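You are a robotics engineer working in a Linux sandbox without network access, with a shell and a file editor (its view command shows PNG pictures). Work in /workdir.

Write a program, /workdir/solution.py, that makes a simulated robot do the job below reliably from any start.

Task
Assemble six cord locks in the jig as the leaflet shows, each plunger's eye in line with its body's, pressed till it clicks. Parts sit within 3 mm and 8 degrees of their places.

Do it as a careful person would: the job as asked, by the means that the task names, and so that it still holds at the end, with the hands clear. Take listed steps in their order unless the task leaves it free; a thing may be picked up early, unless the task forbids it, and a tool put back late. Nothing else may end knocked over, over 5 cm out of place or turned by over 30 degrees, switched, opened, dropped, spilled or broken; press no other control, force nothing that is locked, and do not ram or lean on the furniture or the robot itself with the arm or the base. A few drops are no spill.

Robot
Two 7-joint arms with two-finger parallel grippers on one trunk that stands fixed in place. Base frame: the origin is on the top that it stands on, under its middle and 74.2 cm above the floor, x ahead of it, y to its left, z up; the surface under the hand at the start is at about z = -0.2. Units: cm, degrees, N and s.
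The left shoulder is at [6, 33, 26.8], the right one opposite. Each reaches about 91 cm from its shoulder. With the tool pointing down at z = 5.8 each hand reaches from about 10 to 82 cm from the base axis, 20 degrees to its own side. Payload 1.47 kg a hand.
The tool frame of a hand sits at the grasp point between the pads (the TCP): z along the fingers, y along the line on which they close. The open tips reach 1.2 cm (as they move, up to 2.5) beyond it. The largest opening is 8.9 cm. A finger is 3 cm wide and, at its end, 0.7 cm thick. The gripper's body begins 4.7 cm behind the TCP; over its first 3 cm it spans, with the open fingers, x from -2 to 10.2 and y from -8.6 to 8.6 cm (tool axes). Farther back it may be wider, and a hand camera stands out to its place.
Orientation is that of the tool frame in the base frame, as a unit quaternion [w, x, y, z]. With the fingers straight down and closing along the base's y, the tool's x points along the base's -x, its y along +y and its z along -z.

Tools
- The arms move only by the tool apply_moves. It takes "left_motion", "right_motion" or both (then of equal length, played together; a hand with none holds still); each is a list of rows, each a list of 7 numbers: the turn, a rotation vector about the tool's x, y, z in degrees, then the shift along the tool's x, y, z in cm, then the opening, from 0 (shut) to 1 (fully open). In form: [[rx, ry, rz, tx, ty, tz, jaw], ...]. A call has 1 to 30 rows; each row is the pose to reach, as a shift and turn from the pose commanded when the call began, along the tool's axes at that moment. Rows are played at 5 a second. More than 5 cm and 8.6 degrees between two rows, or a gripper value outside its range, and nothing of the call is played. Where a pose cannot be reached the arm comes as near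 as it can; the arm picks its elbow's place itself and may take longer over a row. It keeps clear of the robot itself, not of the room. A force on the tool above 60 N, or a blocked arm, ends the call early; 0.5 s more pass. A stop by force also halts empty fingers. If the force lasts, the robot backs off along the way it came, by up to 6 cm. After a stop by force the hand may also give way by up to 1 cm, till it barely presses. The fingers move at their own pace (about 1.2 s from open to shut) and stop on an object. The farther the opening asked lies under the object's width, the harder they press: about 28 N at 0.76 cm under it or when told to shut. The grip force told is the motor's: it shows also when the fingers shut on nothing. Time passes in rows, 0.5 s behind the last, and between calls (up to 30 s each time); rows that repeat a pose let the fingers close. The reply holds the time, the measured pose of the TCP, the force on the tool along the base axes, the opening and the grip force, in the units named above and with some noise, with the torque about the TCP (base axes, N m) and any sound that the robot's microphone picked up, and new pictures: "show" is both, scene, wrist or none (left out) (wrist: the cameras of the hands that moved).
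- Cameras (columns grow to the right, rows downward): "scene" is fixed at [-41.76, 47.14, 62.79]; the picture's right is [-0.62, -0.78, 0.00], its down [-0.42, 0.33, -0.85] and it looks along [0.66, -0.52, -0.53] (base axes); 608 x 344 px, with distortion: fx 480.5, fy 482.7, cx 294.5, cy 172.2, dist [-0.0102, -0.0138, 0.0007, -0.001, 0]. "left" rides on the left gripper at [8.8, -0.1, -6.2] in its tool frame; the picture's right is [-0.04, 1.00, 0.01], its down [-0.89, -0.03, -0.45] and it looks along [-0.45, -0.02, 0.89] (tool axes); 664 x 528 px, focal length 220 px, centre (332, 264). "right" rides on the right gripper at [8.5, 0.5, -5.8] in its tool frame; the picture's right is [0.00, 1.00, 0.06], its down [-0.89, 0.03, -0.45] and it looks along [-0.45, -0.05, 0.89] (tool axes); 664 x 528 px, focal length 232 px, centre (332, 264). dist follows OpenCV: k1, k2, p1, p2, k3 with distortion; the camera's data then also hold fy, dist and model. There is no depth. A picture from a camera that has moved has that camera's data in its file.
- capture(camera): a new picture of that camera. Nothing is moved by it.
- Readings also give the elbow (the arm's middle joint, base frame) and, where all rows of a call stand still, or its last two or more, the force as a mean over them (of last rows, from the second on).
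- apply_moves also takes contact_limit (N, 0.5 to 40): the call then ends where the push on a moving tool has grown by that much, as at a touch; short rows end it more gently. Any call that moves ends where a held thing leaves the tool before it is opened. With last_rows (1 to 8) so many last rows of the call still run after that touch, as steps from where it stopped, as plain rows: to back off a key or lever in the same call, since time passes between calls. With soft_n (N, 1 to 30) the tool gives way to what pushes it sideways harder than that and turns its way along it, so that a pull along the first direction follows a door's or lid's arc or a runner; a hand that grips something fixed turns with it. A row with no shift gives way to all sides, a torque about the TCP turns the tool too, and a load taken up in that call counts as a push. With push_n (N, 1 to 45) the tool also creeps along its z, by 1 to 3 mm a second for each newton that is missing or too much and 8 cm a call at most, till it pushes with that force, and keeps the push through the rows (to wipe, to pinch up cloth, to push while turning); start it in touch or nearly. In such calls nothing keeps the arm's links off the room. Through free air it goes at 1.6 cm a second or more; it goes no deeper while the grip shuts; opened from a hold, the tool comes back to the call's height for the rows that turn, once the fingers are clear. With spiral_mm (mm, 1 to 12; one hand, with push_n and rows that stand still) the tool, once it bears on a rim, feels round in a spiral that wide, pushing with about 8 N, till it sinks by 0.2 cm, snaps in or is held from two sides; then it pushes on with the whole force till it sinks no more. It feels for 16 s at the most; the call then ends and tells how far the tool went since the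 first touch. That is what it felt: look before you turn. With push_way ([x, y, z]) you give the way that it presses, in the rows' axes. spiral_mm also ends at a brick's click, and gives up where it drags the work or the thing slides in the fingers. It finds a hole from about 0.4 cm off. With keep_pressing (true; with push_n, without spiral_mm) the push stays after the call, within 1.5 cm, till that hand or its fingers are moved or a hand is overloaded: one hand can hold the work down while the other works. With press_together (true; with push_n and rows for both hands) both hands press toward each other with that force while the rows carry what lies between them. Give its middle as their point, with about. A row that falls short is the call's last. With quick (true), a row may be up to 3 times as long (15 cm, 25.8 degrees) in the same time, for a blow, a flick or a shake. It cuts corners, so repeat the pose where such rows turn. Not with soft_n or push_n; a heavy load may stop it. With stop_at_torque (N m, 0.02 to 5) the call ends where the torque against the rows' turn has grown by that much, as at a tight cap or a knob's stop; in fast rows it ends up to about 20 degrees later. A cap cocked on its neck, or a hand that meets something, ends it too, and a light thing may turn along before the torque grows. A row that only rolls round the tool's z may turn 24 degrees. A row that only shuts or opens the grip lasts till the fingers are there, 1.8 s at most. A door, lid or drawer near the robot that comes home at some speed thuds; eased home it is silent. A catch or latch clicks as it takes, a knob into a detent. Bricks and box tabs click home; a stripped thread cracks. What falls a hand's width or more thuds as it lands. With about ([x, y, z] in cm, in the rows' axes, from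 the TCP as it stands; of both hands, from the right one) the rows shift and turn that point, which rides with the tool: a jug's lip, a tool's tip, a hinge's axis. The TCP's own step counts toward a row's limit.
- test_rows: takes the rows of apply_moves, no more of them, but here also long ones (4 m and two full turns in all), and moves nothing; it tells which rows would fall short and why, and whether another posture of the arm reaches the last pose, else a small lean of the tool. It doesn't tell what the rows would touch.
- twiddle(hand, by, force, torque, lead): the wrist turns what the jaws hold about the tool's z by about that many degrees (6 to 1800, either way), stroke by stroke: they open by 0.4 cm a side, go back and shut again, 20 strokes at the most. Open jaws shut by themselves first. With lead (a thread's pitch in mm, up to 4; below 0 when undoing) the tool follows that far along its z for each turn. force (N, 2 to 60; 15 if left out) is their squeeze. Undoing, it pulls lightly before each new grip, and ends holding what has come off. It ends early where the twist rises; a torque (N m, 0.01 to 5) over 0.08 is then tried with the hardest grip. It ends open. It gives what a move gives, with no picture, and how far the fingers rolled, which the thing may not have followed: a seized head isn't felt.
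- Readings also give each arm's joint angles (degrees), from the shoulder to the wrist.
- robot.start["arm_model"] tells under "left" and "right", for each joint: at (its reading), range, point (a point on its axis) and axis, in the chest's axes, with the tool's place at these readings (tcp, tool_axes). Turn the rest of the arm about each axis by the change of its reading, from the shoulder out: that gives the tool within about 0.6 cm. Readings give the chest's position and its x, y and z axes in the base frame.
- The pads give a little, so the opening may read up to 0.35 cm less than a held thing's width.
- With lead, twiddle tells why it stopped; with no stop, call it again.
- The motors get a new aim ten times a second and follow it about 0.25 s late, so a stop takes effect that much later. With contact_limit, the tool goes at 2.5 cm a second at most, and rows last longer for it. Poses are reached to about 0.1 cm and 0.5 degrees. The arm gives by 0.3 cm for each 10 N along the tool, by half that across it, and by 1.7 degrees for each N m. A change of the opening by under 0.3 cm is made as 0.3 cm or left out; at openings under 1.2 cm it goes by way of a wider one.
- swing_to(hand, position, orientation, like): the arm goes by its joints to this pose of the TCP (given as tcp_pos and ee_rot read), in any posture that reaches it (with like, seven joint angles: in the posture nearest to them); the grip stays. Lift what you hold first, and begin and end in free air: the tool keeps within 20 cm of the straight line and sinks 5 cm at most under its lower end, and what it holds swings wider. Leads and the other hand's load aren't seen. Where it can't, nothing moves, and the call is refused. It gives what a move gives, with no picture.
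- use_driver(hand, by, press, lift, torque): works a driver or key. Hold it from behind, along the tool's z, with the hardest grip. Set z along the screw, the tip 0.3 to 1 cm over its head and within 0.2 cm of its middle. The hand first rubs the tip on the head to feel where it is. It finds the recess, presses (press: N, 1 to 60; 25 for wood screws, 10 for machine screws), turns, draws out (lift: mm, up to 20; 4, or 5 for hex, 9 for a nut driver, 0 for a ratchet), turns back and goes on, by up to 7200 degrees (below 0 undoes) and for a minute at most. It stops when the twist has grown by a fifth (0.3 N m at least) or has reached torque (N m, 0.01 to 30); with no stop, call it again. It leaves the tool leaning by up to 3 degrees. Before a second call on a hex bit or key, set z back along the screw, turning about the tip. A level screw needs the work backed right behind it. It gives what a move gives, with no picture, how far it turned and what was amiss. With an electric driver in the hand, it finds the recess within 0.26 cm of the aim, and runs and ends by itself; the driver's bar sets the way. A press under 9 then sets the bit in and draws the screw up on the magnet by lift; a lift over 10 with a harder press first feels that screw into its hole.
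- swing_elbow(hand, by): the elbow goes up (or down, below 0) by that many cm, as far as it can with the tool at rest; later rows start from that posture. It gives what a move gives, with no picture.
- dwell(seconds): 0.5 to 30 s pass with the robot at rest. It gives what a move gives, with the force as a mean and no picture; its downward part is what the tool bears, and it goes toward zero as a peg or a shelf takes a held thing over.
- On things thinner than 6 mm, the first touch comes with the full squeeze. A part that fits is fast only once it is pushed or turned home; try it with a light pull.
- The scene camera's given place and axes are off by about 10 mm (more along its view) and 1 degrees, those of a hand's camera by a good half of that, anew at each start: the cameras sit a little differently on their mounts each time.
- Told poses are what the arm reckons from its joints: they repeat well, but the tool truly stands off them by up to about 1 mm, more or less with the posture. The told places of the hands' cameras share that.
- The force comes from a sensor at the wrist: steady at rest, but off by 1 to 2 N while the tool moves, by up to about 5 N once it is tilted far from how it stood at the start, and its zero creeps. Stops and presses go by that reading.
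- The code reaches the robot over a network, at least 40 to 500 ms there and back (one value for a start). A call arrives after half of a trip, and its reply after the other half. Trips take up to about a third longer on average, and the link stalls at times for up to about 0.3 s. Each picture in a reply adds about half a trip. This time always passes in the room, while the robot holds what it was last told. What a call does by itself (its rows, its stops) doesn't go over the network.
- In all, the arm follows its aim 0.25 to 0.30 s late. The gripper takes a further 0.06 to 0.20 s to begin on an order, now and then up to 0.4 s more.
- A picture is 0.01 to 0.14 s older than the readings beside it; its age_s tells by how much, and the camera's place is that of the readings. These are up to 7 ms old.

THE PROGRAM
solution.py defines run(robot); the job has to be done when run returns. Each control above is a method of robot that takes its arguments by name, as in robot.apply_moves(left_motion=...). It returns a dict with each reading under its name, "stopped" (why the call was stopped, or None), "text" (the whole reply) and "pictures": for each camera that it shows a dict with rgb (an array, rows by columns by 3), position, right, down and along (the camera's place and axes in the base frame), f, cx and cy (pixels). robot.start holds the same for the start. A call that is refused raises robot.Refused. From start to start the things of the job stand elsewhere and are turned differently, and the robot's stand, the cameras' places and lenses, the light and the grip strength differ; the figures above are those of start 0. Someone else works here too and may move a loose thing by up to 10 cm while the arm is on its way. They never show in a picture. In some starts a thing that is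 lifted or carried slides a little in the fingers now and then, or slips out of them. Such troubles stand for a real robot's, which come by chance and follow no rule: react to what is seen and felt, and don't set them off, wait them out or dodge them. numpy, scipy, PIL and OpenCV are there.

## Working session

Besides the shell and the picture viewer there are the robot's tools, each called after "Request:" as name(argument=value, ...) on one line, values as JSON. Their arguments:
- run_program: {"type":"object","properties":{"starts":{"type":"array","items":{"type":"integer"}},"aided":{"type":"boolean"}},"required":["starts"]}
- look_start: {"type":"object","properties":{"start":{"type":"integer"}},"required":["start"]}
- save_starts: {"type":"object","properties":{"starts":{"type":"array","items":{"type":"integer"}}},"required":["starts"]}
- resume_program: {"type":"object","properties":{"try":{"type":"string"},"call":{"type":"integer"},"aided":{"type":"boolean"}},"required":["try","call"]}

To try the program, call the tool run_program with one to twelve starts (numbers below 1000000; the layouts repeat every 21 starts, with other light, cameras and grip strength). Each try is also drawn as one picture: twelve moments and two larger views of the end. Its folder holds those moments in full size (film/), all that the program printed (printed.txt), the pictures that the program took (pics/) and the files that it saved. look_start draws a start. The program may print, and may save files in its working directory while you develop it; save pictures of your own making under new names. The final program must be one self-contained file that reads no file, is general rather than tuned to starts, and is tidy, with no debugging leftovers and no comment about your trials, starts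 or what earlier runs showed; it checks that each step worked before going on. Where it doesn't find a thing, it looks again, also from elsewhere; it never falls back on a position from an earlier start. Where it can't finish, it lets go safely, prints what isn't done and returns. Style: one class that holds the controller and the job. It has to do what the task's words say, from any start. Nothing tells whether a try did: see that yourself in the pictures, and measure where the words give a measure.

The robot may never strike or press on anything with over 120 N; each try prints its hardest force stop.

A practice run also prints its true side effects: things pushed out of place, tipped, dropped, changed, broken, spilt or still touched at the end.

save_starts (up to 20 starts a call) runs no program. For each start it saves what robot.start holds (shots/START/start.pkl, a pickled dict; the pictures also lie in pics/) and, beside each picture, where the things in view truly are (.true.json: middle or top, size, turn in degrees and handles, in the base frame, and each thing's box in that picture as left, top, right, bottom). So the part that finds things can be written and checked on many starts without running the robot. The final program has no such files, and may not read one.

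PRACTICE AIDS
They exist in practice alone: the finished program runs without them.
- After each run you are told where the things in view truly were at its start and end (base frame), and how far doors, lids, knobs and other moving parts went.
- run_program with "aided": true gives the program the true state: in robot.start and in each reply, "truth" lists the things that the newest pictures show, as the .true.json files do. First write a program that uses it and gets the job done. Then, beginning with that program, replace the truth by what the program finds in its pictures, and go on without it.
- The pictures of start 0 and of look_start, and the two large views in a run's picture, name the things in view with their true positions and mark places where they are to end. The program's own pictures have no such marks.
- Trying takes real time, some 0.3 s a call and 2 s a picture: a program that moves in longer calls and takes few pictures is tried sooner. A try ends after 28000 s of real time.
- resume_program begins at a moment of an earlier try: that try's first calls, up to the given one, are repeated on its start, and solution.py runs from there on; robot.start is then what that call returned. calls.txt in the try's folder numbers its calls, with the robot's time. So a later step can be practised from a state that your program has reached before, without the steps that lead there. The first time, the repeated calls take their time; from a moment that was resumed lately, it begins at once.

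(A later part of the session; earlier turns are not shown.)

```bash
cd /workdir && ls runs | tail -15 && wc -l src/* && ls runs/041_start7362 runs/041_start7362/pics | head -100
```

```text
039_start39
039_start40
040_start30
041_start1050
041_start10516
041_start11567
041_start12620
041_start2101
041_start3153
041_start4205
041_start5257
041_start6309
041_start7362
041_start8413
041_start9465
    50 src/00_head.py
    74 src/05_util.py
    73 src/07_shapes.py
    53 src/08_things.py
    33 src/10_init.py
   200 src/20_kin.py
   259 src/30_move.py
   137 src/40_camera.py
    60 src/45_fit.py
   180 src/50_survey.py
    31 src/52_leaflet.py
    45 src/54_racks.py
   232 src/56_parts.py
   137 src/60_plan.py
   167 src/70_handle.py
   208 src/80_job.py
  1939 total
runs/041_start7362:
calls.txt
film
film.png
pics
printed.txt
solution.py

runs/041_start7362/pics:
000_left.json
000_left.png
000_right.json
000_right.png
000_scene.json
000_scene.png
005_left.json
005_left.png
007_left.json
007_left.png
010_left.json
010_left.png
017_right.json
017_right.png
021_right.json
021_right.png
024_right.json
024_right.png
031_left.json
031_left.png
034_left.json
034_left.png
036_left.json
036_left.png
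043_right.json
043_right.png
047_right.json
047_right.png
050_right.json
050_right.png
058_left.json
058_left.png
061_left.json
061_left.png
064_left.json
064_left.png
071_right.json
071_right.png
074_right.json
074_right.png
076_right.json
076_right.png
```

```bash
cd /workdir && cat src/50_survey.py
```

```text
    # ---------------------------------------------------------- the workplace

    def jig_boxes(self):
        """Boxes round the jig's block, the tabs at its ends and the screws in them."""
        sizes = self.scale * np.array([[12, 2.48, JIG_HEIGHT, 0.5], [14.1, 1.25, 0.42, 0], [13.6, 0.55, 0.7, 0.5]])
        foot = self.jig.pose @ pose_of(self.scale * np.array([0, -0.4, -JIG_HEIGHT]))
        return [box(foot, size[:3], size[3]) for size in sizes]

    def furniture(self):
        """Boxes round everything that the robot has to keep clear of, except the parts."""
        solids = [box(pose_of([0, 0, self.table - 50]), [300, 300, 50])]
        if self.jig:
            solids += self.jig_boxes()
        if self.leaflet:
            sheet = self.leaflet
            wall = sheet.pose @ pose_of(rotation=turn(X, -60)) @ pose_of(28 * Y)
            solids += [box(sheet.pose @ pose_of(-10 * Z), [sheet.width / 2, sheet.height, 10]),
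                       box(wall, [100, 10, 150])]
        return solids + self.racks

    def screens(self):
        """Boxes round the larger things that may stand in the line of sight."""
        return self.furniture()[1:] + self.trunk + self.feet

    def vantages(self, point, height, arms=None, lean=0, facing=None, bearing=None):
        """Ways to look at a point, from above or aslant along a bearing, with the cost of each."""
        screens = self.screens()
        solids = self.furniture()[:1] + screens + self.fences + self.part_boxes()
        yaws = np.arange(0, 360, 30)
        rotations = turn(Z, yaws) @ turn(Y, lean) @ POINTING_DOWN
        stands = [(0, 0), *itertools.product((0.4, 0.9), range(0, 360, 45))]
        options = []
        for arm, rise, (share, way) in itertools.product(arms or self.arms.values(), (1, 1.2, 1.5), stands):
            eye = point + rise * height * (Z + share * turn(Z, way + (bearing or 0)) @ X)
            if self.screened(Record(pose=pose_of(eye)), point, screens):
                continue
            poses = pose_of(eye - rotations @ arm.mount[:3, 3], rotations)
            sight = (point - eye) @ (poses @ arm.mount)[:, :3, :3]
            tips = ([1.6, 0, self.tip_reach(arm.gap)] - arm.mount[:3, 3]) @ arm.mount[:3, :3]
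            across, down = sight[:, :2].T / sight[:, 2].clip(0.01)
            usable = ((np.abs(across) < 1.1) & (down > -0.85) & (down < tips[1] / tips[2] + 0.1)
                      & ((np.abs(across) > 0.5) | (down < tips[1] / tips[2] - 0.25))
                      & (self.hand_gap(arm, poses, arm.gap, solids) > 2))
            wanted = 0 if bearing is None else 0.9
            cost = 3 * (rise - 1) + 3 * abs(share * np.exp(1j * np.radians(wrap(way, 180))) - wanted)
            for yaw, pose in zip(yaws[usable], poses[usable]):
                trip = (np.linalg.norm(pose[:3, 3] - arm.aim[:3, 3]) / 40
                        + np.linalg.norm(turn_vector(pose[:3, :3].T @ arm.aim[:3, :3])) / 150)
                askew = 0 if facing is None else abs(wrap(yaw - facing)) / 20
                options.append(Record(arm=arm, pose=pose, cost=cost + trip + askew))
        return options

    def look_at(self, point, height, **how):
        """A picture of a point from about that height above it, or None."""
        for option in itertools.islice(self.easiest(self.vantages(point, height, **how)), 4):
            if self.travel(option.arm, option.pose):
                return self.look(option.arm)
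        return None

    def keep(self, view):
        if view:
            self.views.append(view)

    def overlay(self, views, images, points, solids=()):
        """The mean of what the pictures show at the points of a grid, and how many show each."""
        total, count = 0, 0
        for view, image in zip(views, images):
            seen = self.in_sight(view, points, solids)
            total = total + (self.pick_pixels(image, self.project(view, points)).T * np.float32(seen).T).T
            count = count + seen
        return (total.T / np.maximum(count, 1).T).T.astype(np.float32), count

    def find_jig(self):
        """Look for a grey bar on the wood, and make sure of it by the edges of its nests."""
        greys = [np.log((view.rgb[..., 2] + np.float32(10)) / (view.rgb[..., 0] + np.float32(10)))
                 for view in self.views]
        guesses, step, middle = [], 0.3, np.array([32, -5, 0])
        for height in (0, 1, 2, 3):
            points = self.grid(pose_of(middle + height * Z), (-48, 48.1), (-48, 48.1), step)
            grey = self.overlay(self.views, greys, points)[0]
            for yaw in range(-180, 0, 3):
                turned = cv2.warpAffine(grey, cv2.getRotationMatrix2D((160, 160), yaw, 1), None)
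                along, across = cv2.blur(turned, (25, 4)), cv2.blur(turned, (6, 15))
                score = np.min([np.roll(along, (5 * side, by), (0, 1)) - np.roll(along, (12 * side, by), (0, 1))
                                for side in (1, -1) for by in (-25, 0, 25)]
                               + [np.roll(across, 33 * side, 1) - np.roll(across, 50 * side, 1)
                                  for side in (1, -1)], axis=0)
                score = cv2.blur(score, (11, 3))
                row, column = np.unravel_index(score.argmax(), score.shape)
                place = middle + turn(Z, yaw) @ [(column - 160) * step, (row - 160) * step, height]
                guesses.append((score.max(), yaw, place))
        fits = [self.fit(JIG, pose_of(place, turn(Z, yaw + half)) @ pose_of(0.4 * Y), 1.0, self.views,
                         (2, 2, 2, 0, 0, 10, 0.1), (10, 7, 5, 3, 2, 2))
                for _, yaw, place in sorted(guesses, key=lambda guess: -guess[0])[:4] for half in (0, 180)]
        return max(fits, key=lambda fit: fit[2])

    def set_jig(self, pose, scale, quality):
        if quality > 0.45 and 0.8 < scale < 1.25:
            self.jig, self.scale = Record(pose=pose), scale
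            self.table = pose[2, 3] - JIG_HEIGHT * scale

    def find_leaflet(self, landmarks):
        """The leaning plane behind the jig on which most landmarks lie.

        Its frame stands on the table, with x to the reader's right and y up the sheet.
        """
        local = (landmarks - self.jig.pose[:3, 3]) @ self.jig.pose[:3, :3]
        marks = landmarks[(local[:, 2] > 1) & (local[:, 2] < 24) & (np.hypot(*local.T[:2]) < 50)]
        best = (0, None, None)
        for yaw in np.arange(-170, -10, 0.5):
            rotation = turn(Z, yaw) @ turn(X, 60)
            depths = np.sort(marks @ rotation[:, 2])
            counts = np.searchsorted(depths, depths + 0.3) - np.arange(len(depths))
            if counts.max(initial=0) > best[0]:
                best = counts.max(), rotation, depths[counts.argmax()] + 0.15
        count, rotation, depth = best
        if count >= 20:
            on = np.median(marks[np.abs(marks @ rotation[:, 2] - depth) < 0.3] @ rotation, axis=0)
            middle = rotation @ on
            foot = middle - rotation[:, 1] * (middle[2] - self.table) / rotation[2, 1]
            self.leaflet = Record(pose=pose_of(foot, rotation), width=90, height=30)
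        return count

    def take_bearings(self):
        """Look the bench over from high up, till the jig and the leaflet are found."""
        self.views = [self.make_view(arm, self.robot.start["pictures"][hand])
                      for hand, arm in self.arms.items()]
        middle = np.mean([arm.aim[1, 3] for arm in self.arms.values()])
        for aside in (0, 18, -18):
            for arm, side in zip(self.arms.values(), (1, -1)):
                for ahead, out, facing in ((31, 10, 0), (30, -4, 60), (30, 2, 150)):
                    self.keep(self.look_at(np.array([ahead, middle + side * (out + aside), 0]), 28,
                                           arms=[arm], facing=side * facing))
            landmarks = self.calibrate()
            self.set_jig(*self.find_jig())
            if self.jig:
                self.find_leaflet(landmarks)
            if self.leaflet:
                return True
        return False

    def bench(self, widest=12):
        """The area in which parts are looked for; it widens when searches keep coming up short."""
        wider = np.clip(4 * (self.vain_searches - 1), 0, widest)
        return box(self.jig.pose @ pose_of(BENCH_MIDDLE), BENCH_HALF + wider)

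    def bench_spots(self):
        """Places to look at, in a zigzag over the bench."""
        spots = np.array([(x, y * (-1) ** i, 0.5) for i, x in enumerate(range(-27, 40, 13)) for y in (-15, 0, 15)])
        return placed(self.jig.pose, spots * self.bench().half / BENCH_HALF)

    def scan_bench(self):
        """Take close pictures of the leaflet, the jig and the bench round it, and calibrate on them."""
        jig, sheet = self.jig.pose, self.leaflet.pose
        ahead = angle_about(Z, X, sheet[:3, 1])
        spots = self.bench_spots()
        divide = np.clip(np.median(spots[:, 1]), -20, 20)
        for arm, side in zip(reversed(self.arms.values()), (-1, 1)):
            for x, y, height, lean, facing in ((12, 5, 17, 0, 0), (4, 9, 14, -30, 0), (0, 8, 19, 0, 90),
                                               (8, 6, 20, 25, 170)):
                self.keep(self.look_at(placed(sheet, np.array([[x, y, 1]]))[0], height, arms=[arm],
                                       lean=lean, facing=ahead + side * facing))
            for height, lean, facing in ((17, 25, 90), (14, -20, 60), (17, 25, 0)):
                self.keep(self.look_at(jig[:3, 3] + Z, height, arms=[arm], lean=lean,
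                                       facing=ahead + side * facing))
            for spot in spots[side * (spots[:, 1] - divide) > 0][::-side]:
                self.keep(self.look_at(spot, 21, arms=[arm]))
        landmarks = self.calibrate()
        self.set_jig(*self.fit(JIG, jig, self.scale, self.nearest_views(jig[:3, 3] + Z, 12),
                               (1, 1, 1, 0, 0, 5, 0.1), (8, 5, 3, 2, 2)))
        self.find_leaflet(landmarks)

    def nearest_views(self, point, count, views=None):
        """The pictures that show a point and its surroundings best."""
        around = point + np.array([[[0, 0, 0], [1, 1, 0], [1, -1, 0], [-1, 1, 0], [-1, -1, 0]]])
        solids = self.screens()
        showing = [view for view in (self.views if views is None else views)
                   if self.in_sight(view, around).all() and not self.screened(view, point, solids)]
        return sorted(showing, key=lambda view: np.linalg.norm(view.pose[:3, 3] - point))[:count]
```

```bash
cd /workdir && cat src/00_head.py src/05_util.py src/07_shapes.py src/08_things.py src/10_init.py
```

```text
"""Assemble six barrel cord locks in their jig, as the leaflet shows.

Units are cm, degrees and N. A pose is a 4 x 4 matrix in the base frame.
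"""
import heapq
import itertools
from types import SimpleNamespace as Record

import cv2
import numpy as np
from scipy import ndimage
from scipy.spatial.transform import Rotation

X, Y, Z = np.eye(3)
HANDS = ("left", "right")
POINTING_DOWN = np.diag([-1.0, 1.0, -1.0])

# How far the tool may stand off its aim, since the arm moves in small steps.
LEAST_STEP = np.array([0.07] * 3 + [0.4] * 3)

# How high the hand waits over a grip, and up to what cost a planned grip counts as easy.
HOVER, EASY = 3.5, 6.0

# The force that counts as a touch, and the forces with which a plunger is pressed in turn.
TOUCH, PRESSES = 5.5, (8, 16, 24, 31, 37, 42, 45, 45, 49, 53)

# Where a part is tried in turn when it meets a rim: shifts across and along the line on which
# the fingers close, and a turn about the vertical.
AIMS = [(0, 0, 0), (0.13, 0, 0), (-0.13, 0, 0), (0, 0.13, 0), (0, -0.13, 0), (0.27, 0, 0), (-0.27, 0, 0),
        (0, 0, 7), (0, 0, -7)]

# The gripper: its widest gap, and how far the tips reach past the TCP at a gap.
WIDEST = 8.89
TIP_REACH = ([0.0, 1.0, 1.7, 3.0, 5.0, 7.0, 8.89], [2.45, 2.5, 2.52, 2.5, 2.28, 1.85, 1.2])

# Balls that cover the right arm, of which the left one is the mirror image: link, middle (from the
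# shoulder, joints at zero), radius.
ARM_BALLS = np.array([
    [0, 0, 0, -25, 5], [0, 0, 0, -18, 5], [0, 0, 0, -12, 5], [0, 0, 0, -6, 5.3],
    [1, 0, 0, 0, 5.5], [2, 0, 7, 0, 5.2], [2, 0, 8, 6, 4], [2, 0, 5, 12, 5], [2, 0, 0, 16, 5],
    [3, 0, 0, 22, 5], [3, 5.3, 0, 29.3, 5.2], [4, 5.3, -6, 29.3, 5], [4, 1, -7, 36, 4],
    [4, -2.5, -3, 41, 4.7], [4, -2.5, 0, 45, 4.5], [5, -2.5, 0, 50, 4.2], [5, -2.5, -3.5, 54, 4],
    [5, -2.5, -7, 58, 3.3], [5, -2.5, -6, 63.5, 4.2], [6, -2.5, 0, 63.5, 4],
    [6, -10.1, 0, 61.5, 4], [6, -9.5, 0, 66, 4.3]])

# Balls that cover the gripper's body: middle in the tool frame, radius.
PALM_BALLS = np.array([
    [0, 0, -17.5, 4.2], [0, 1.8, -13, 3.8], [0, -1.8, -13, 3.8], [0, 2.4, -9.5, 3.2],
    [0, -2.4, -9.5, 3.2], [0, 3, -6.8, 2.5], [0, -3, -6.8, 2.5], [0, 0, -6.8, 2.5],
    [-4.3, 0, -9.7, 2.2], [-4.3, 0, -11.3, 2.2], [5.5, 0, -11, 1.3]])


def unit(v):
    v = np.asarray(v, float)
    return v / np.maximum(np.linalg.norm(v, axis=-1, keepdims=True), 1e-12)


def turn(axis, degrees):
    """The rotation matrix about an axis; a stack of them for an array of angles."""
    return Rotation.from_rotvec(np.radians(degrees)[..., None] * unit(axis)).as_matrix()


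def turn_vector(matrix):
    return Rotation.from_matrix(matrix).as_rotvec(degrees=True)


def angle_about(axis, a, b):
    """The angle that takes a to b about an axis."""
    a, b = (v - axis * np.sum(v * axis, -1, keepdims=True) for v in (a, b))
    return np.degrees(np.arctan2(np.sum(np.cross(a, b) * axis, -1), np.sum(a * b, -1)))


def wrap(degrees, period=360.0):
    return (degrees + period / 2) % period - period / 2


def tilt(pose):
    """The angle between a frame's z and the vertical."""
    return np.degrees(np.arccos(np.clip(pose[..., 2, 2], -1, 1)))


def pose_of(position=(0, 0, 0), rotation=np.eye(3)):
    shape = np.broadcast_shapes(np.shape(position)[:-1], np.shape(rotation)[:-2])
    pose = np.zeros(shape + (4, 4))
    pose[..., :3, :3], pose[..., :3, 3], pose[..., 3, 3] = rotation, position, 1
    return pose


def small_pose(six):
    """The pose for a shift and a rotation vector."""
    return pose_of(six[:3], Rotation.from_rotvec(six[3:], degrees=True).as_matrix())


def raised(pose, by):
    return pose_of(Z * by) @ pose


def spun(pose, degrees):
    """The pose turned about its own z."""
    return pose @ pose_of(rotation=turn(Z, degrees))


def placed(pose, points):
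    """Points of a frame (or a stack of frames) in its parent's coordinates."""
    return points @ np.swapaxes(pose[..., :3, :3], -1, -2) + pose[..., None, :3, 3]


def box(pose, half, rounding=0.0):
    return Record(pose=pose, half=np.array(half, float), rounding=rounding)


def box_distance(points, solid):
    """Signed distance from a box whose upright edges are rounded."""
    d = np.abs((points - solid.pose[:3, 3]) @ solid.pose[:3, :3]) - solid.half
    a, b = d[..., 0] + solid.rounding, d[..., 1] + solid.rounding
    flat = np.hypot(np.maximum(a, 0), np.maximum(b, 0)) + np.minimum(np.maximum(a, b), 0)
    a, b = flat - solid.rounding, d[..., 2]
    return np.hypot(np.maximum(a, 0), np.maximum(b, 0)) + np.minimum(np.maximum(a, b), 0)


def clearance(points, radii, solids):
    """The least gap between balls (last but one axis) and any of the boxes."""
    gaps = [(box_distance(points, solid) - radii).min(-1) for solid in solids]
    return np.min(gaps, axis=0) if gaps else np.full(points.shape[:-2], 99.0)


def ring(radius, flat=np.inf, count=28):
    """The outline of a circle, which may have two flats."""
    angles = (np.arange(count) + 0.5) * 2 * np.pi / count
    return np.c_[radius * np.cos(angles), np.clip(radius * np.sin(angles), -flat, flat)]


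def polygon(corners, step):
    """The outline through the corners and their opposites, as points at most a step apart."""
    half = np.concatenate([np.linspace(p, q, int(np.linalg.norm(q - p) / step) + 1, endpoint=False)
                           for p, q in zip(corners, [*corners[1:], -corners[0]])])
    return np.r_[half, -half]


def plate(length, width, cut):
    """The outline of a rectangle with its corners cut."""
    a, b = length / 2, width / 2
    return polygon(np.array([(a, cut - b), (a, b - cut), (a - cut, b), (cut - a, b)]), 0.4)


def barrel(radius, flat):
    """The outline of a faceted barrel with two flats."""
    angles = np.arcsin(flat / radius) * np.linspace(-1, 1, 7)
    return polygon(radius * np.c_[np.cos(angles), np.sin(angles)], 0.16)


def level(outline, height):
    return np.c_[outline, np.full(len(outline), height)]


def eyes(radius, flat, size, height):
    """The two mouths of a hole that crosses a barrel along y."""
    x, z = ring(size, count=20).T
    y = np.minimum(np.sqrt(radius ** 2 - x ** 2), flat)
    return [np.c_[x, side * y, z + height] for side in (1, -1)]


def make_shape(prisms, holes=()):
    """A thing made of convex prisms (outline, foot, top), with the rims of its holes."""
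    shape = Record(hulls=[], faces=[], holes=list(holes))
    loops = list(holes)
    for outline, foot, top in prisms:
        sides = unit(np.roll(outline, -1, 0) - outline) @ [[0, -1], [1, 0]]
        shape.faces.append((np.r_[level(sides, 0), [Z, -Z]],
                            np.r_[np.sum(sides * outline, 1), top, -foot]))
        loops += [level(outline, foot), level(outline, top)]
        shape.hulls.append(np.concatenate(loops[-2:]))
    shape.points = np.concatenate([(loop + np.roll(loop, 1, 0)) / 2 for loop in loops])
    shape.tangents = np.concatenate([loop - np.roll(loop, 1, 0) for loop in loops])
    shape.half = np.ptp(shape.points, axis=0) / 2
    shape.middle = shape.points.min(0) + shape.half
    return shape


def visible_edges(shape, eye):
    """Points and tangents of the edges and flanks that are seen from a place in the shape's frame."""
    points, tangents = [shape.points], [shape.tangents]
    for hull in shape.hulls:
        foot, top = np.split(hull, 2)
        bearing = angle_about(Z, -eye, foot - eye)
        if np.ptp(bearing) < 170:
            count = int((top[0, 2] - foot[0, 2]) / 0.14)
            for i in (bearing.argmin(), bearing.argmax()):
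                points.append(np.linspace(foot[i], top[i], count + 2)[1:-1])
                tangents.append(np.tile(0.14 * Z, (count, 1)))
    points, tangents = np.concatenate(points), np.concatenate(tangents)
    seen = np.ones(len(points), bool)
    for normals, offsets in shape.faces:
        rates = (eye - points) @ normals.T + 1e-9
        shares = (offsets - 0.02 - points @ normals.T) / rates
        seen &= np.where(rates < 0, shares, 0).max(1).clip(0) > np.where(rates > 0, shares, 1).min(1)
    return points[seen], tangents[seen]


# The things at their nominal size. A part's frame has z up its axis from the end that goes in
# first, and y through its eye. The jig's frame lies on its top, x along the nests from 1 to 6.
PITCH, JIG_HEIGHT, NEST_DEPTH = 3.8, 1.5, 0.9
NESTS = np.outer((np.arange(6) - 2.5) * PITCH, X)
JIG = make_shape([(plate(23.9, 4.91, 0.36) - [0, 0.4], -JIG_HEIGHT, 0)],
                 [level(ring(0.995, 0.9, 24), 0) + nest for nest in NESTS])
RACK = (20.7, 4.4, 1.43)
KINDS = ("body", "spring", "plunger")
SHAPES = {
    "body": make_shape([(barrel(0.845, 0.745), 0, 2.57)],
                       [level(ring(0.57), 2.57), *eyes(0.845, 0.745, 0.29, 1.86)]),
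    "spring": make_shape([(ring(0.49), 0, 1.3)]),
    "plunger": make_shape([(ring(0.515), 0.03, 1.48), (barrel(0.845, 0.745), 1.48, 1.93)],
                          eyes(0.515, 0.515, 0.27, 0.69))}

# The part of the bench that belongs to the job, in the jig's frame: its middle and half its size.
BENCH_MIDDLE, BENCH_HALF = np.array([(4, 0, 0), (41.5, 29.5, 99)])

# Holes that stand out from the wall on both sides: middle, the way it faces, step to the wall.
MARKS = {"body": np.array([[(0, 0, 2.57), Z, 0.7 * X]]
                          + [[(0, side * 0.72, 1.86), side * Y, 0.47 * Z] for side in (1, -1)]
                          + [[(0, side * 0.66, 1.86), -side * Y, 0.42 * X] for side in (1, -1)]),
         "plunger": np.array([[(0, side * 0.47, 0.69), side * Y, 0.45 * Z] for side in (1, -1)])}

# The angles between its axis and the vertical at which each kind of part can rest.
TILTS = {"body": (0, 90), "spring": (0, 90), "plunger": (0, 81, 180)}

# Where each kind can be held across its axis: height, radius, and half the width over the flats.
# The first place of each leaves the part free to go into the jig.
HOLDS = {"body": [(2.05, 0.85, 0.75), (1.3, 0.85, 0.75), (0.55, 0.85, 0.75)],
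         "spring": [(1.1, 0.49, 0.49), (0.65, 0.49, 0.49)],
         "plunger": [(1.74, 0.85, 0.75), (0.5, 0.52, 0.52)]}

# Heights above a nest's floor: of the rim that a part has to pass, and at which it may be let go.
RIMS = {"body": 0.9, "spring": 2.6, "plunger": 2.6}
SEATS = {"body": (0,), "spring": (2.05, 2.25), "plunger": (1.63,)}

# How far past that height each kind is aimed; a plunger must not click before it is in line.
PAST = {"body": 0.1, "spring": 0.0, "plunger": -0.2}

# The force up to which each kind is pushed on its way in.
PUSHES = {"body": 2 * TOUCH, "spring": TOUCH, "plunger": TOUCH}

# Mixes of log red, green and blue in which each colour stands out from the wood.
TINTS = {"red": (1, -1, 0), "yellow": (0, 1, -1), "blue": (-1, 0, 1), "steel": (-0.5, -0.5, 1)}
HUES = {"red": 355, "yellow": 45, "blue": 220}


def colour_name(rgb):
    hue = cv2.cvtColor(np.float32([[rgb]]), cv2.COLOR_RGB2HSV)[0, 0, 0]
    return min(HUES, key=lambda name: abs(wrap(hue - HUES[name])))


class CordLockJob:
    """The controller of both arms, their eyes, and the job itself."""

    def __init__(self, robot):
        self.robot = robot
        self.reply = robot.start
        self.arms = {hand: self.describe_arm(hand) for hand in HANDS}
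        self.table = 0.0
        self.scale = 1.0
        self.jig = None
        self.leaflet = None
        self.racks = []
        self.fences = []
        self.parts = []
        self.nests = []
        self.setbacks = []
        self.clicks = 0
        self.last_seen = None
        self.tried = []
        self.vain_searches = 0
        self.extent = np.zeros(3)
        self.views = []
        self.matches = np.zeros((0, 6))
        self.trunk = [box(pose_of([0, 0, 2]), [5.55, 5.55, 6], 5.55),
                      box(pose_of([-1.3, 0, 9.2]), [10, 2.8, 1.4]),
                      box(pose_of([-11, 0, 47], turn(Y, -18)), [2.2, 2.2, 39], 2.2)]
        self.feet = [box(pose_of(arm.points[0] * [1, 1, 0] + middle), half, rounding)
                     for arm in self.arms.values()
                     for middle, half, rounding in (([-0.55, 0, -2], [8.6, 6.55, 2], 0),
                                                    ([0, 0, 0], [6.3, 6.3, 2], 6.3),
                                                    ([0, 0, 16], [5, 5, 16], 5))]
```

```bash
cd /workdir && cat src/40_camera.py src/45_fit.py src/52_leaflet.py src/54_racks.py; cat dev/data.py; cat runs/041_start7362/pics/005_left.json; head -30 runs/041_start7362/calls.txt
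```

```text
    # --------------------------------------------------------------- cameras

    @staticmethod
    def told_camera(picture):
        axes = np.transpose([picture["right"], picture["down"], picture["along"]])
        return pose_of(picture["position"], Rotation.from_matrix(axes).as_matrix())

    def make_view(self, arm, picture):
        view = Record(arm=arm, rgb=np.ascontiguousarray(picture["rgb"], np.uint8), f=picture["f"],
                      centre=np.array([picture["cx"], picture["cy"]]) - 0.5,
                      told=self.told_camera(picture), tool=self.told_pose(arm),
                      joints=self.joints(arm), gap=self.reply[arm.hand + "_finger_gap"], marks=None)
        self.locate_view(view)
        return view

    def locate_view(self, view):
        """Work out where a picture was truly taken, and what the hand hides of it."""
        arm = view.arm
        view.pose = self.sag(arm, view.joints, arm.errors) @ view.told @ small_pose(arm.errors[:6])
        tool = view.pose @ np.linalg.inv(arm.mount)
        inner, tip = view.gap / 2, self.tip_reach(view.gap)
        outlines = [[(2.4, y, z) for y in (-5.3, 5.3) for z in (-4.6, -7.5)]]
        for side in (1, -1):
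            outlines += [[(1.6, side * (inner + y), tip - z) for y, z in corners] for corners in (
                ((-0.1, -0.1), (0.8, -0.1), (1.4, 4), (-0.1, 4)),
                ((-0.1, 4), (2, 3.8), (5.3, 7), (0, 7.5), (-1.5, 6)))]
        view.free = np.ones(view.rgb.shape[:2], np.uint8)
        for outline in outlines:
            corners = placed(tool, np.r_[outline, np.multiply(outline, [-1, 1, 1])])
            cv2.fillConvexPoly(view.free, cv2.convexHull(np.int32(self.project(view, corners))), 0)

    def look(self, arm):
        """A picture from a hand that has come to rest."""
        self.play(arm, [arm.aim], show="wrist")
        return self.make_view(arm, self.reply["pictures"][arm.hand])

    @staticmethod
    def project(view, points):
        local = (points - view.pose[:3, 3]) @ view.pose[:3, :3]
        return view.centre + view.f * local[..., :2] / np.maximum(local[..., 2:], 0.05)

    @staticmethod
    def pick_pixels(image, pixels):
        """The image's values at a grid of pixel places; zero outside it."""
        return cv2.remap(image, np.float32(np.clip(pixels, -9, 9999)), None, cv2.INTER_LINEAR)

    @staticmethod
    def grid(plane, across, down, step):
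        """Points of a frame's x-y plane, as rows (y) by columns (x)."""
        x, y = np.meshgrid(np.arange(*across, step), np.arange(*down, step))
        return plane[:3, 3] + x[..., None] * plane[:3, 0] + y[..., None] * plane[:3, 1]

    def in_sight(self, view, points, solids=()):
        """Which points of a grid the picture shows, with none of the boxes in front of them."""
        seen = self.pick_pixels(view.free * np.uint8(255), self.project(view, points)) == 255
        return seen & ~self.screened(view, points, solids)

    @staticmethod
    def screened(view, points, solids):
        hidden = np.zeros(points.shape[:-1], bool)
        for solid in solids:
            eye = (view.pose[:3, 3] - solid.pose[:3, 3]) @ solid.pose[:3, :3]
            rays = (points - view.pose[:3, 3]) @ solid.pose[:3, :3] + 1e-9
            enter, leave = 0.0, 1.0
            for i in range(3):
                a, b = (solid.half[i] - eye[i]) / rays[..., i], (-solid.half[i] - eye[i]) / rays[..., i]
                enter, leave = np.maximum(enter, np.minimum(a, b)), np.minimum(leave, np.maximum(a, b))
            hidden |= enter < leave
        return hidden

    def match_new_views(self):
        """Pair up the landmarks of each new picture with those of the earlier ones."""
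        finder, matcher = cv2.SIFT_create(1200, 3, 0.015, 10, 1.6, True), cv2.BFMatcher()
        for j, view in enumerate(self.views):
            if view.marks is not None:
                continue
            marks, view.looks = finder.detectAndCompute(
                cv2.cvtColor(view.rgb, cv2.COLOR_RGB2GRAY), cv2.erode(view.free, np.ones((9, 9))))
            view.marks = (np.reshape([mark.pt for mark in marks], (-1, 2)) - view.centre) / view.f
            for i, earlier in enumerate(self.views[:j]):
                if min(len(earlier.marks), len(view.marks)) < 10:
                    continue
                pairs = np.reshape([[i, j, *earlier.marks[a.queryIdx], *view.marks[a.trainIdx]]
                                    for a, b in matcher.knnMatch(earlier.looks, view.looks, k=2)
                                    if a.distance < 0.75 * b.distance], (-1, 6))
                moved = np.linalg.norm(pairs[:, 2:4] - pairs[:, 4:], axis=1) > 0.02
                self.matches = np.r_[self.matches, pairs[moved]]

    @staticmethod
    def cross_rays(cameras, matches):
        """For matched landmarks: how far the rays miss (pixels), where they meet, if that is sound."""
        first, second = (cameras[matches[:, k].astype(int)] for k in (0, 1))
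        a, b = (np.einsum("nij,nj->ni", camera[:, :3, :2], marks) + camera[:, :3, 2]
                for camera, marks in ((first, matches[:, 2:4]), (second, matches[:, 4:])))
        base, normal = second[:, :3, 3] - first[:, :3, 3], np.cross(a, b)
        slopes = [np.einsum("nji,nj->ni", camera[:, :3, :2], np.cross(base, ray))
                  for camera, ray in ((first, b), (second, a))]
        miss = 240 * np.sum(normal * base, 1) / (np.linalg.norm(np.hstack(slopes), axis=1) + 1e-9)
        depths = np.array([np.sum(np.cross(base, ray) * normal, 1) for ray in (b, a)])
        depths /= np.sum(normal ** 2, 1) + 1e-12
        sound = np.all((depths > 6) & (depths < 90), 0) & (np.sum(unit(a) * unit(b), 1) < 0.99)
        return miss, first[:, :3, 3] + a * depths[0][:, None], sound

    def calibrate(self):
        """Find the errors of the camera mounts and joint readings; return the landmarks' places."""
        self.match_new_views()
        arms = list(self.arms.values())
        told = np.array([view.told for view in self.views])
        joints = np.array([view.joints for view in self.views])
        owned = [np.array([view.arm is arm for view in self.views]) for arm in arms]
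        spread = np.tile([1.0] * 3 + [0.7] * 3 + [0.015] * 6, 2)

        def cameras(errors):
            poses = told.copy()
            for arm, mine, own in zip(arms, owned, errors.reshape(2, 12)):
                poses[mine] = self.sag(arm, joints[mine], own) @ told[mine] @ small_pose(own[:6])
            return poses

        errors = np.concatenate([arm.errors for arm in arms])
        miss, _, sound = self.cross_rays(cameras(errors), self.matches)
        matches = self.matches[sound & (np.abs(miss) < 30)]
        for tolerance in np.geomspace(8, 0.1, 20).clip(0.35):
            miss = self.cross_rays(cameras(errors), matches)[0]
            weight = 1 / np.sqrt(tolerance ** 2 + miss ** 2)
            slopes = np.transpose([(self.cross_rays(cameras(errors + step), matches)[0] - miss) * 1e4
                                   for step in 1e-4 * np.eye(24)])
            errors = errors - np.linalg.lstsq(np.r_[slopes * weight[:, None], np.diag(1 / spread)],
                                              np.r_[miss * weight, errors / spread], rcond=None)[0]
        for arm, own in zip(arms, errors.reshape(2, 12)):
            mounts = np.array([np.linalg.inv(v.tool) @ v.told for v in self.views if v.arm is arm])
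            mean = Rotation.from_matrix(mounts[:, :3, :3]).mean().as_matrix()
            arm.errors, arm.mount = own, pose_of(mounts[:, :3, 3].mean(0), mean) @ small_pose(own[:6])
        for view in self.views:
            self.locate_view(view)
        miss, points, sound = self.cross_rays(cameras(errors), matches)
        return points[sound & (np.abs(miss) < 1)]

    # ------------------------------------------------- fitting shapes to edges

    def find_edges(self, view, shape, pose, scale, reach, solids=()):
        """Where the picture has the shape's edges: their points, pixels, normals and contrast."""
        points, tangents = visible_edges(shape, (view.pose[:3, 3] - pose[:3, 3]) @ pose[:3, :3] / scale)
        world = placed(pose, points * scale)
        pixels = self.project(view, world)
        along = self.project(view, placed(pose, (points + tangents) * scale)) - pixels
        normals = unit(along) @ [[0, 1], [-1, 0]]
        steps = np.arange(-reach - 2, reach + 2.1, 0.5)
        places = pixels[:, None] + steps[:, None] * normals[:, None]
        profile = np.mean([self.pick_pixels(view.rgb, places + share * along[:, None])
                           for share in (-0.33, 0, 0.33)], axis=0)
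        slope = ndimage.gaussian_filter1d(profile, 1.3, axis=1, order=1, mode="nearest")
        slope = np.linalg.norm(slope - 0.5 * slope.mean(2, keepdims=True), axis=2)
        peaks = (slope == ndimage.maximum_filter1d(slope, 3)) & (np.abs(steps) <= reach)
        best = np.argmax(peaks * slope / (1 + (steps / reach) ** 2), 1).clip(1)
        before, at, after = (slope[np.arange(len(best)), best + k] for k in (-1, 0, 1))
        shift = steps[best] + 0.25 * (after - before) / np.maximum(2 * at - before - after, 1e-6)
        contrast = peaks.any(1) * at ** 2 / (at ** 2 + 1.5 ** 2)
        seen = (self.pick_pixels(view.free, places[:, [1, -2]]).all(1)
                & (np.linalg.norm(along, axis=1) > 0.5) & ~self.screened(view, world, solids))
        return Record(points=points[seen], normals=normals[seen], contrast=contrast[seen],
                      pixels=(pixels + np.clip(shift, -reach, reach)[:, None] * normals)[seen])

    def fit(self, shape, pose, scale, views, spread, reaches=(4, 3, 2, 2), solids=()):
        """Move a shape onto its edges in the pictures; return pose, scale and how well it fits.

        The spread tells how far it may shift and turn along the base axes, and change its size.
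        """
        if not views:
            return pose, scale, 0.0
        spread = np.array(spread, float)
        free, change = np.flatnonzero(spread), np.zeros(7)
        middle = placed(pose, shape.points * scale).mean(0)

        def moved(by):
            return pose_of(middle) @ small_pose(by[:6]) @ pose_of(-middle) @ pose, scale + by[6]

        def misses(by):
            trial, size = moved(by)
            return np.concatenate([
                np.sum((self.project(view, placed(trial, e.points * size)) - e.pixels) * e.normals, 1)
                for view, e in zip(views, edges)])

        for reach in reaches:
            edges = [self.find_edges(view, shape, *moved(change), reach, solids) for view in views]
            contrast = np.concatenate([e.contrast for e in edges])
            if not contrast.any():
                return pose, scale, 0.0
            miss = misses(change)
            slopes = np.transpose([(misses(change + step) - miss) * 1e4 for step in 1e-4 * np.eye(7)[free]])
            for tolerance in (reach / 2, reach / 4, reach / 4):
                weight = np.sqrt(contrast / (tolerance ** 2 + miss ** 2))
                step = np.linalg.lstsq(np.r_[slopes * weight[:, None], np.diag(1 / spread[free])],
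                                       np.r_[miss * weight, change[free] / spread[free]], rcond=None)[0]
                change[free] -= step
                miss = miss - slopes @ step
        return *moved(change), np.sum(contrast * np.exp(-(miss / 0.8) ** 2)) / (len(miss) + 10)

    def read_leaflet(self):
        """The colours of the six dots in the view from above, from left to right, or None."""
        step, left = 0.08, -32
        points = self.grid(self.leaflet.pose, (left, -left), (1, 28), step)
        coarse, solids = points[:150:10, 200:600:10], self.jig_boxes() + self.trunk
        views = [view for view in self.views if self.in_sight(view, coarse, solids).mean() > 0.4]
        views = sorted(views, key=lambda view: np.linalg.norm(view.pose[:3, 3] - points[70, 520]))[:8]
        if not views:
            return None
        whites = [np.median(self.pick_pixels(view.rgb, self.project(view, coarse))
                            [self.in_sight(view, coarse, solids)], axis=0) for view in views]
        sheet = self.overlay(views, [np.float32(view.rgb / white) for view, white in zip(views, whites)],
                             points, solids)[0]
        sheet = cv2.GaussianBlur(sheet, None, 1.5)
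        vivid = np.ptp(sheet, axis=2)
        best = (0, None, None, None)
        for pitch in np.arange(14, 28, 0.2):
            beside = [np.roll(vivid, side * round(pitch / 2), axis) for side in (1, -1) for axis in (0, 1)]
            dots, offsets = vivid - np.max(beside, axis=0), np.int32(np.round((np.arange(6) - 2.5) * pitch))
            six = np.array([np.roll(dots, -offset, 1) for offset in offsets])
            score = six.min(0) + 0.3 * six.mean(0)
            row, column = np.unravel_index(score.argmax(), score.shape)
            if score[row, column] > best[0]:
                best = score[row, column], pitch * step, row, column + offsets
        score, pitch, row, columns = best
        if score < 0.08:
            return None
        self.leaflet = Record(pose=self.leaflet.pose @ pose_of((left + columns.mean() * step - 8.2 * pitch) * X),
                              width=26 * pitch, height=16.5 * pitch)
        return [colour_name(rgb) for rgb in sheet[row, columns]]

    def edge_map(self, points):
        """How well the pictures agree on an edge at each point of a grid, at twice its normal's angle."""
        total, count = 0, 0.3
        for view in self.views:
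            top = np.log(self.pick_pixels(view.rgb, self.project(view, points)) + np.float32(15))
            slope = cv2.Sobel(top, -1, 1, 0) + 1j * cv2.Sobel(top, -1, 0, 1)
            weight = self.weight(view, points, self.trunk)
            total = total + weight * np.sum(slope ** 2, 2) / (np.sum(np.abs(slope) ** 2, 2) + 0.15)
            count = count + weight
        return total / count

    def weight(self, view, points, solids=()):
        """How much a picture counts at the points of a grid."""
        distance = np.linalg.norm(points - view.pose[:3, 3], axis=-1)
        return self.in_sight(view, points, solids) * (25 / np.maximum(distance, 22)) ** 3

    def find_racks(self):
        """Boxes round the two empty racks, which lie flat or stand on an edge."""
        step, centre, guesses = 0.2, 220, []
        for size in (RACK, np.take(RACK, [0, 2, 1])):
            length, width, height = np.multiply(size, self.scale)
            middle = np.r_[placed(self.jig.pose, np.array([[4, 8, 0]]))[0, :2], self.table + height]
            points = self.grid(pose_of(middle), *[(-centre * step, (centre + 0.5) * step)] * 2, step)
            edges = self.edge_map(points) * (clearance(points[..., None, :] - height * Z, 0, self.jig_boxes()) > 0.1)
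            a, b = round(length / 2 / step), round(width / 2 / step - 0.3)
            for yaw in np.arange(0, 180, 1.0):
                turned = cv2.warpAffine(np.float32(np.real(edges * np.exp(-2j * np.radians(yaw)))),
                                        cv2.getRotationMatrix2D((centre, centre), yaw, 1), None)
                along, across = cv2.blur(-turned, (a, 1)), cv2.dilate(cv2.blur(turned, (1, 2 * b - 1)), None)
                sides = np.array([np.roll(along, (i * b, j * (a // 2)), (0, 1)) for i in (1, -1) for j in (1, -1)]
                                 + [np.roll(across, j * a, 1) for j in (1, -1)])
                score = (sides.min(0) + sides.mean(0)) / 2
                for row, column in np.argwhere((score > 0.1) & (score == cv2.dilate(score, np.ones((41, 41))))):
                    place = middle + turn(Z, yaw) @ [(column - centre) * step, (row - centre) * step, -height / 2]
                    guesses.append((score[row, column],
                                    box(pose_of(place, turn(Z, yaw)), [length / 2, width / 2, height / 2], 0.3)))
        self.racks = []
        for _, rack in sorted(guesses, key=lambda guess: -guess[0]):
            spine = placed(rack.pose, np.linspace([-1, 0, -0.8], [1, 0, -0.8], 20) * rack.half)
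            if len(self.racks) < 2 and clearance(spine, 0.5, self.racks + self.jig_boxes()) > 0:
                shape = make_shape([(plate(*2 * rack.half[:2], 0.15), -rack.half[2], rack.half[2])])
                rack.pose = self.fit(shape, rack.pose, 1, self.nearest_views(rack.pose[:3, 3], 12),
                                     (0.2, 0.2, 0, 0, 0, 1, 0), (3, 2))[0]
                self.racks.append(rack)
exec(open('/workdir/dev/meas.py').read())
def load(s,path=None):
    path=path or sorted(glob.glob(f'/workdir/runs/02[012]_start{s}/J.pkl'))[-1]
    d,L,log=pickle.load(open(path,'rb'))
    J=CordLockJob(d['robot']); d.pop('trunk'); J.__dict__.update(d)
    for v in J.views: J.locate_view(v)
    J.leaflet.width=90; J.leaflet.height=30
    T={}
    for v in J.views:
        for t in getattr(v,'truth',None) or []:
            T[(t['name'],tuple(np.round(t['centre'],0)))]=t
    for t in J.robot.start.get('truth',[]): T.setdefault((t['name'],tuple(np.round(t['centre'],0))),t)
    out=[]
    for t in T.values():
        if not any(u['name']==t['name'] and np.linalg.norm(np.subtract(u['centre'],t['centre']))<0.4 for u in out): out.append(t)
    J.truth=out
    return J,L
def ready(s):
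    J,L=load(s); f=f'/workdir/dev/cache/r{s}.pkl'
    if not os.path.exists(f):
        J.order=J.read_leaflet(); J.find_racks(); pickle.dump((J.order,J.leaflet,J.racks),open(f,'wb'))
    J.order,J.leaflet,J.racks=pickle.load(open(f,'rb'))
    return J
def each(f,items=range(21)):
    import multiprocessing as mp
    cv2.setNumThreads(1)
    return mp.Pool(2).map(f,items,1)
KINDS={'cord lock body':'body','small spring':'spring','loose plunger':'plunger'}
def crop(J,v,p,r=1.9,n=130,txt=''):
    c=J.project(v,p); half=r*v.f/((p-v.pose[:3,3])@v.pose[:3,2])
    x,y=np.meshgrid(*[np.linspace(-half,half,n)]*2)
    im=(255*np.clip(cv2.remap(v.rgb,np.float32(x+c[0]),np.float32(y+c[1]),cv2.INTER_CUBIC)/240,0,1)**.8).astype('u1')
    cv2.putText(im,f'{txt} {np.linalg.norm(p-v.pose[:3,3]):.0f}',(2,10),0,.35,(0,255,0)); return im
def stocked(s):
    J=ready(s); f=f'/workdir/dev/cache/stock{s}.pkl'
    for a in J.arms.values(): a.strains={}; a.gap=2.6
    for a in J.arms.values(): a.limits[5,0]=2
    J.nests=[Record(number=i+1,colour=c,seat=pose_of((NESTS[i]-NEST_DEPTH*Z)*J.scale),parts=[]) for i,c in enumerate(J.order)]
    if not os.path.exists(f):
        J.take_stock(J.views,J.bench()); pickle.dump(J.parts,open(f,'wb'))
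    J.parts=pickle.load(open(f,'rb')); J.fence_in()
    return J
def from_run(name):
    d,K,S=pickle.load(open(f'/workdir/runs/{name}/J.pkl','rb'))
    J=CordLockJob(d['robot']); lim={h:a.limits for h,a in J.arms.items()}; d.pop('trunk'); d.pop('feet'); J.__dict__.update(d)
    for h,a in J.arms.items(): a.limits=lim[h]; a.strains={}; a.load=None
    for k in K: k.view.arm=J.arms[k.view.arm]
    for v in J.views+[k.view for k in K]: J.locate_view(v)
    return J,K,S
{"position": [30.99, -9.24, 27.99], "right": [-0.0868, 0.9958, 0.0287], "down": [0.8797, 0.0631, 0.4714], "along": [0.4676, 0.0661, -0.8814], "f": 226.4, "cx": 332.0, "cy": 264.0, "age_s": 0.082}1 1.9 s swing_to
2 5.5 s swing_to
3 7.0 s apply_moves
4 7.9 s apply_moves
5 10.3 s apply_moves
6 11.2 s apply_moves
7 14.4 s apply_moves
8 15.3 s apply_moves
9 17.3 s swing_to
10 19.4 s swing_to
11 24.0 s swing_to
12 25.4 s apply_moves
13 26.3 s apply_moves
14 33.2 s apply_moves
15 35.5 s apply_moves
16 36.4 s apply_moves
17 39.6 s apply_moves
18 40.5 s apply_moves
19 46.1 s apply_moves
20 49.7 s swing_to
21 52.0 s apply_moves
22 55.9 s swing_to
23 56.7 s apply_moves
24 59.1 s apply_moves
25 59.9 s apply_moves
26 63.2 s apply_moves
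27 64.1 s apply_moves
28 65.9 s apply_moves
29 68.2 s swing_to
30 71.1 s swing_to
```

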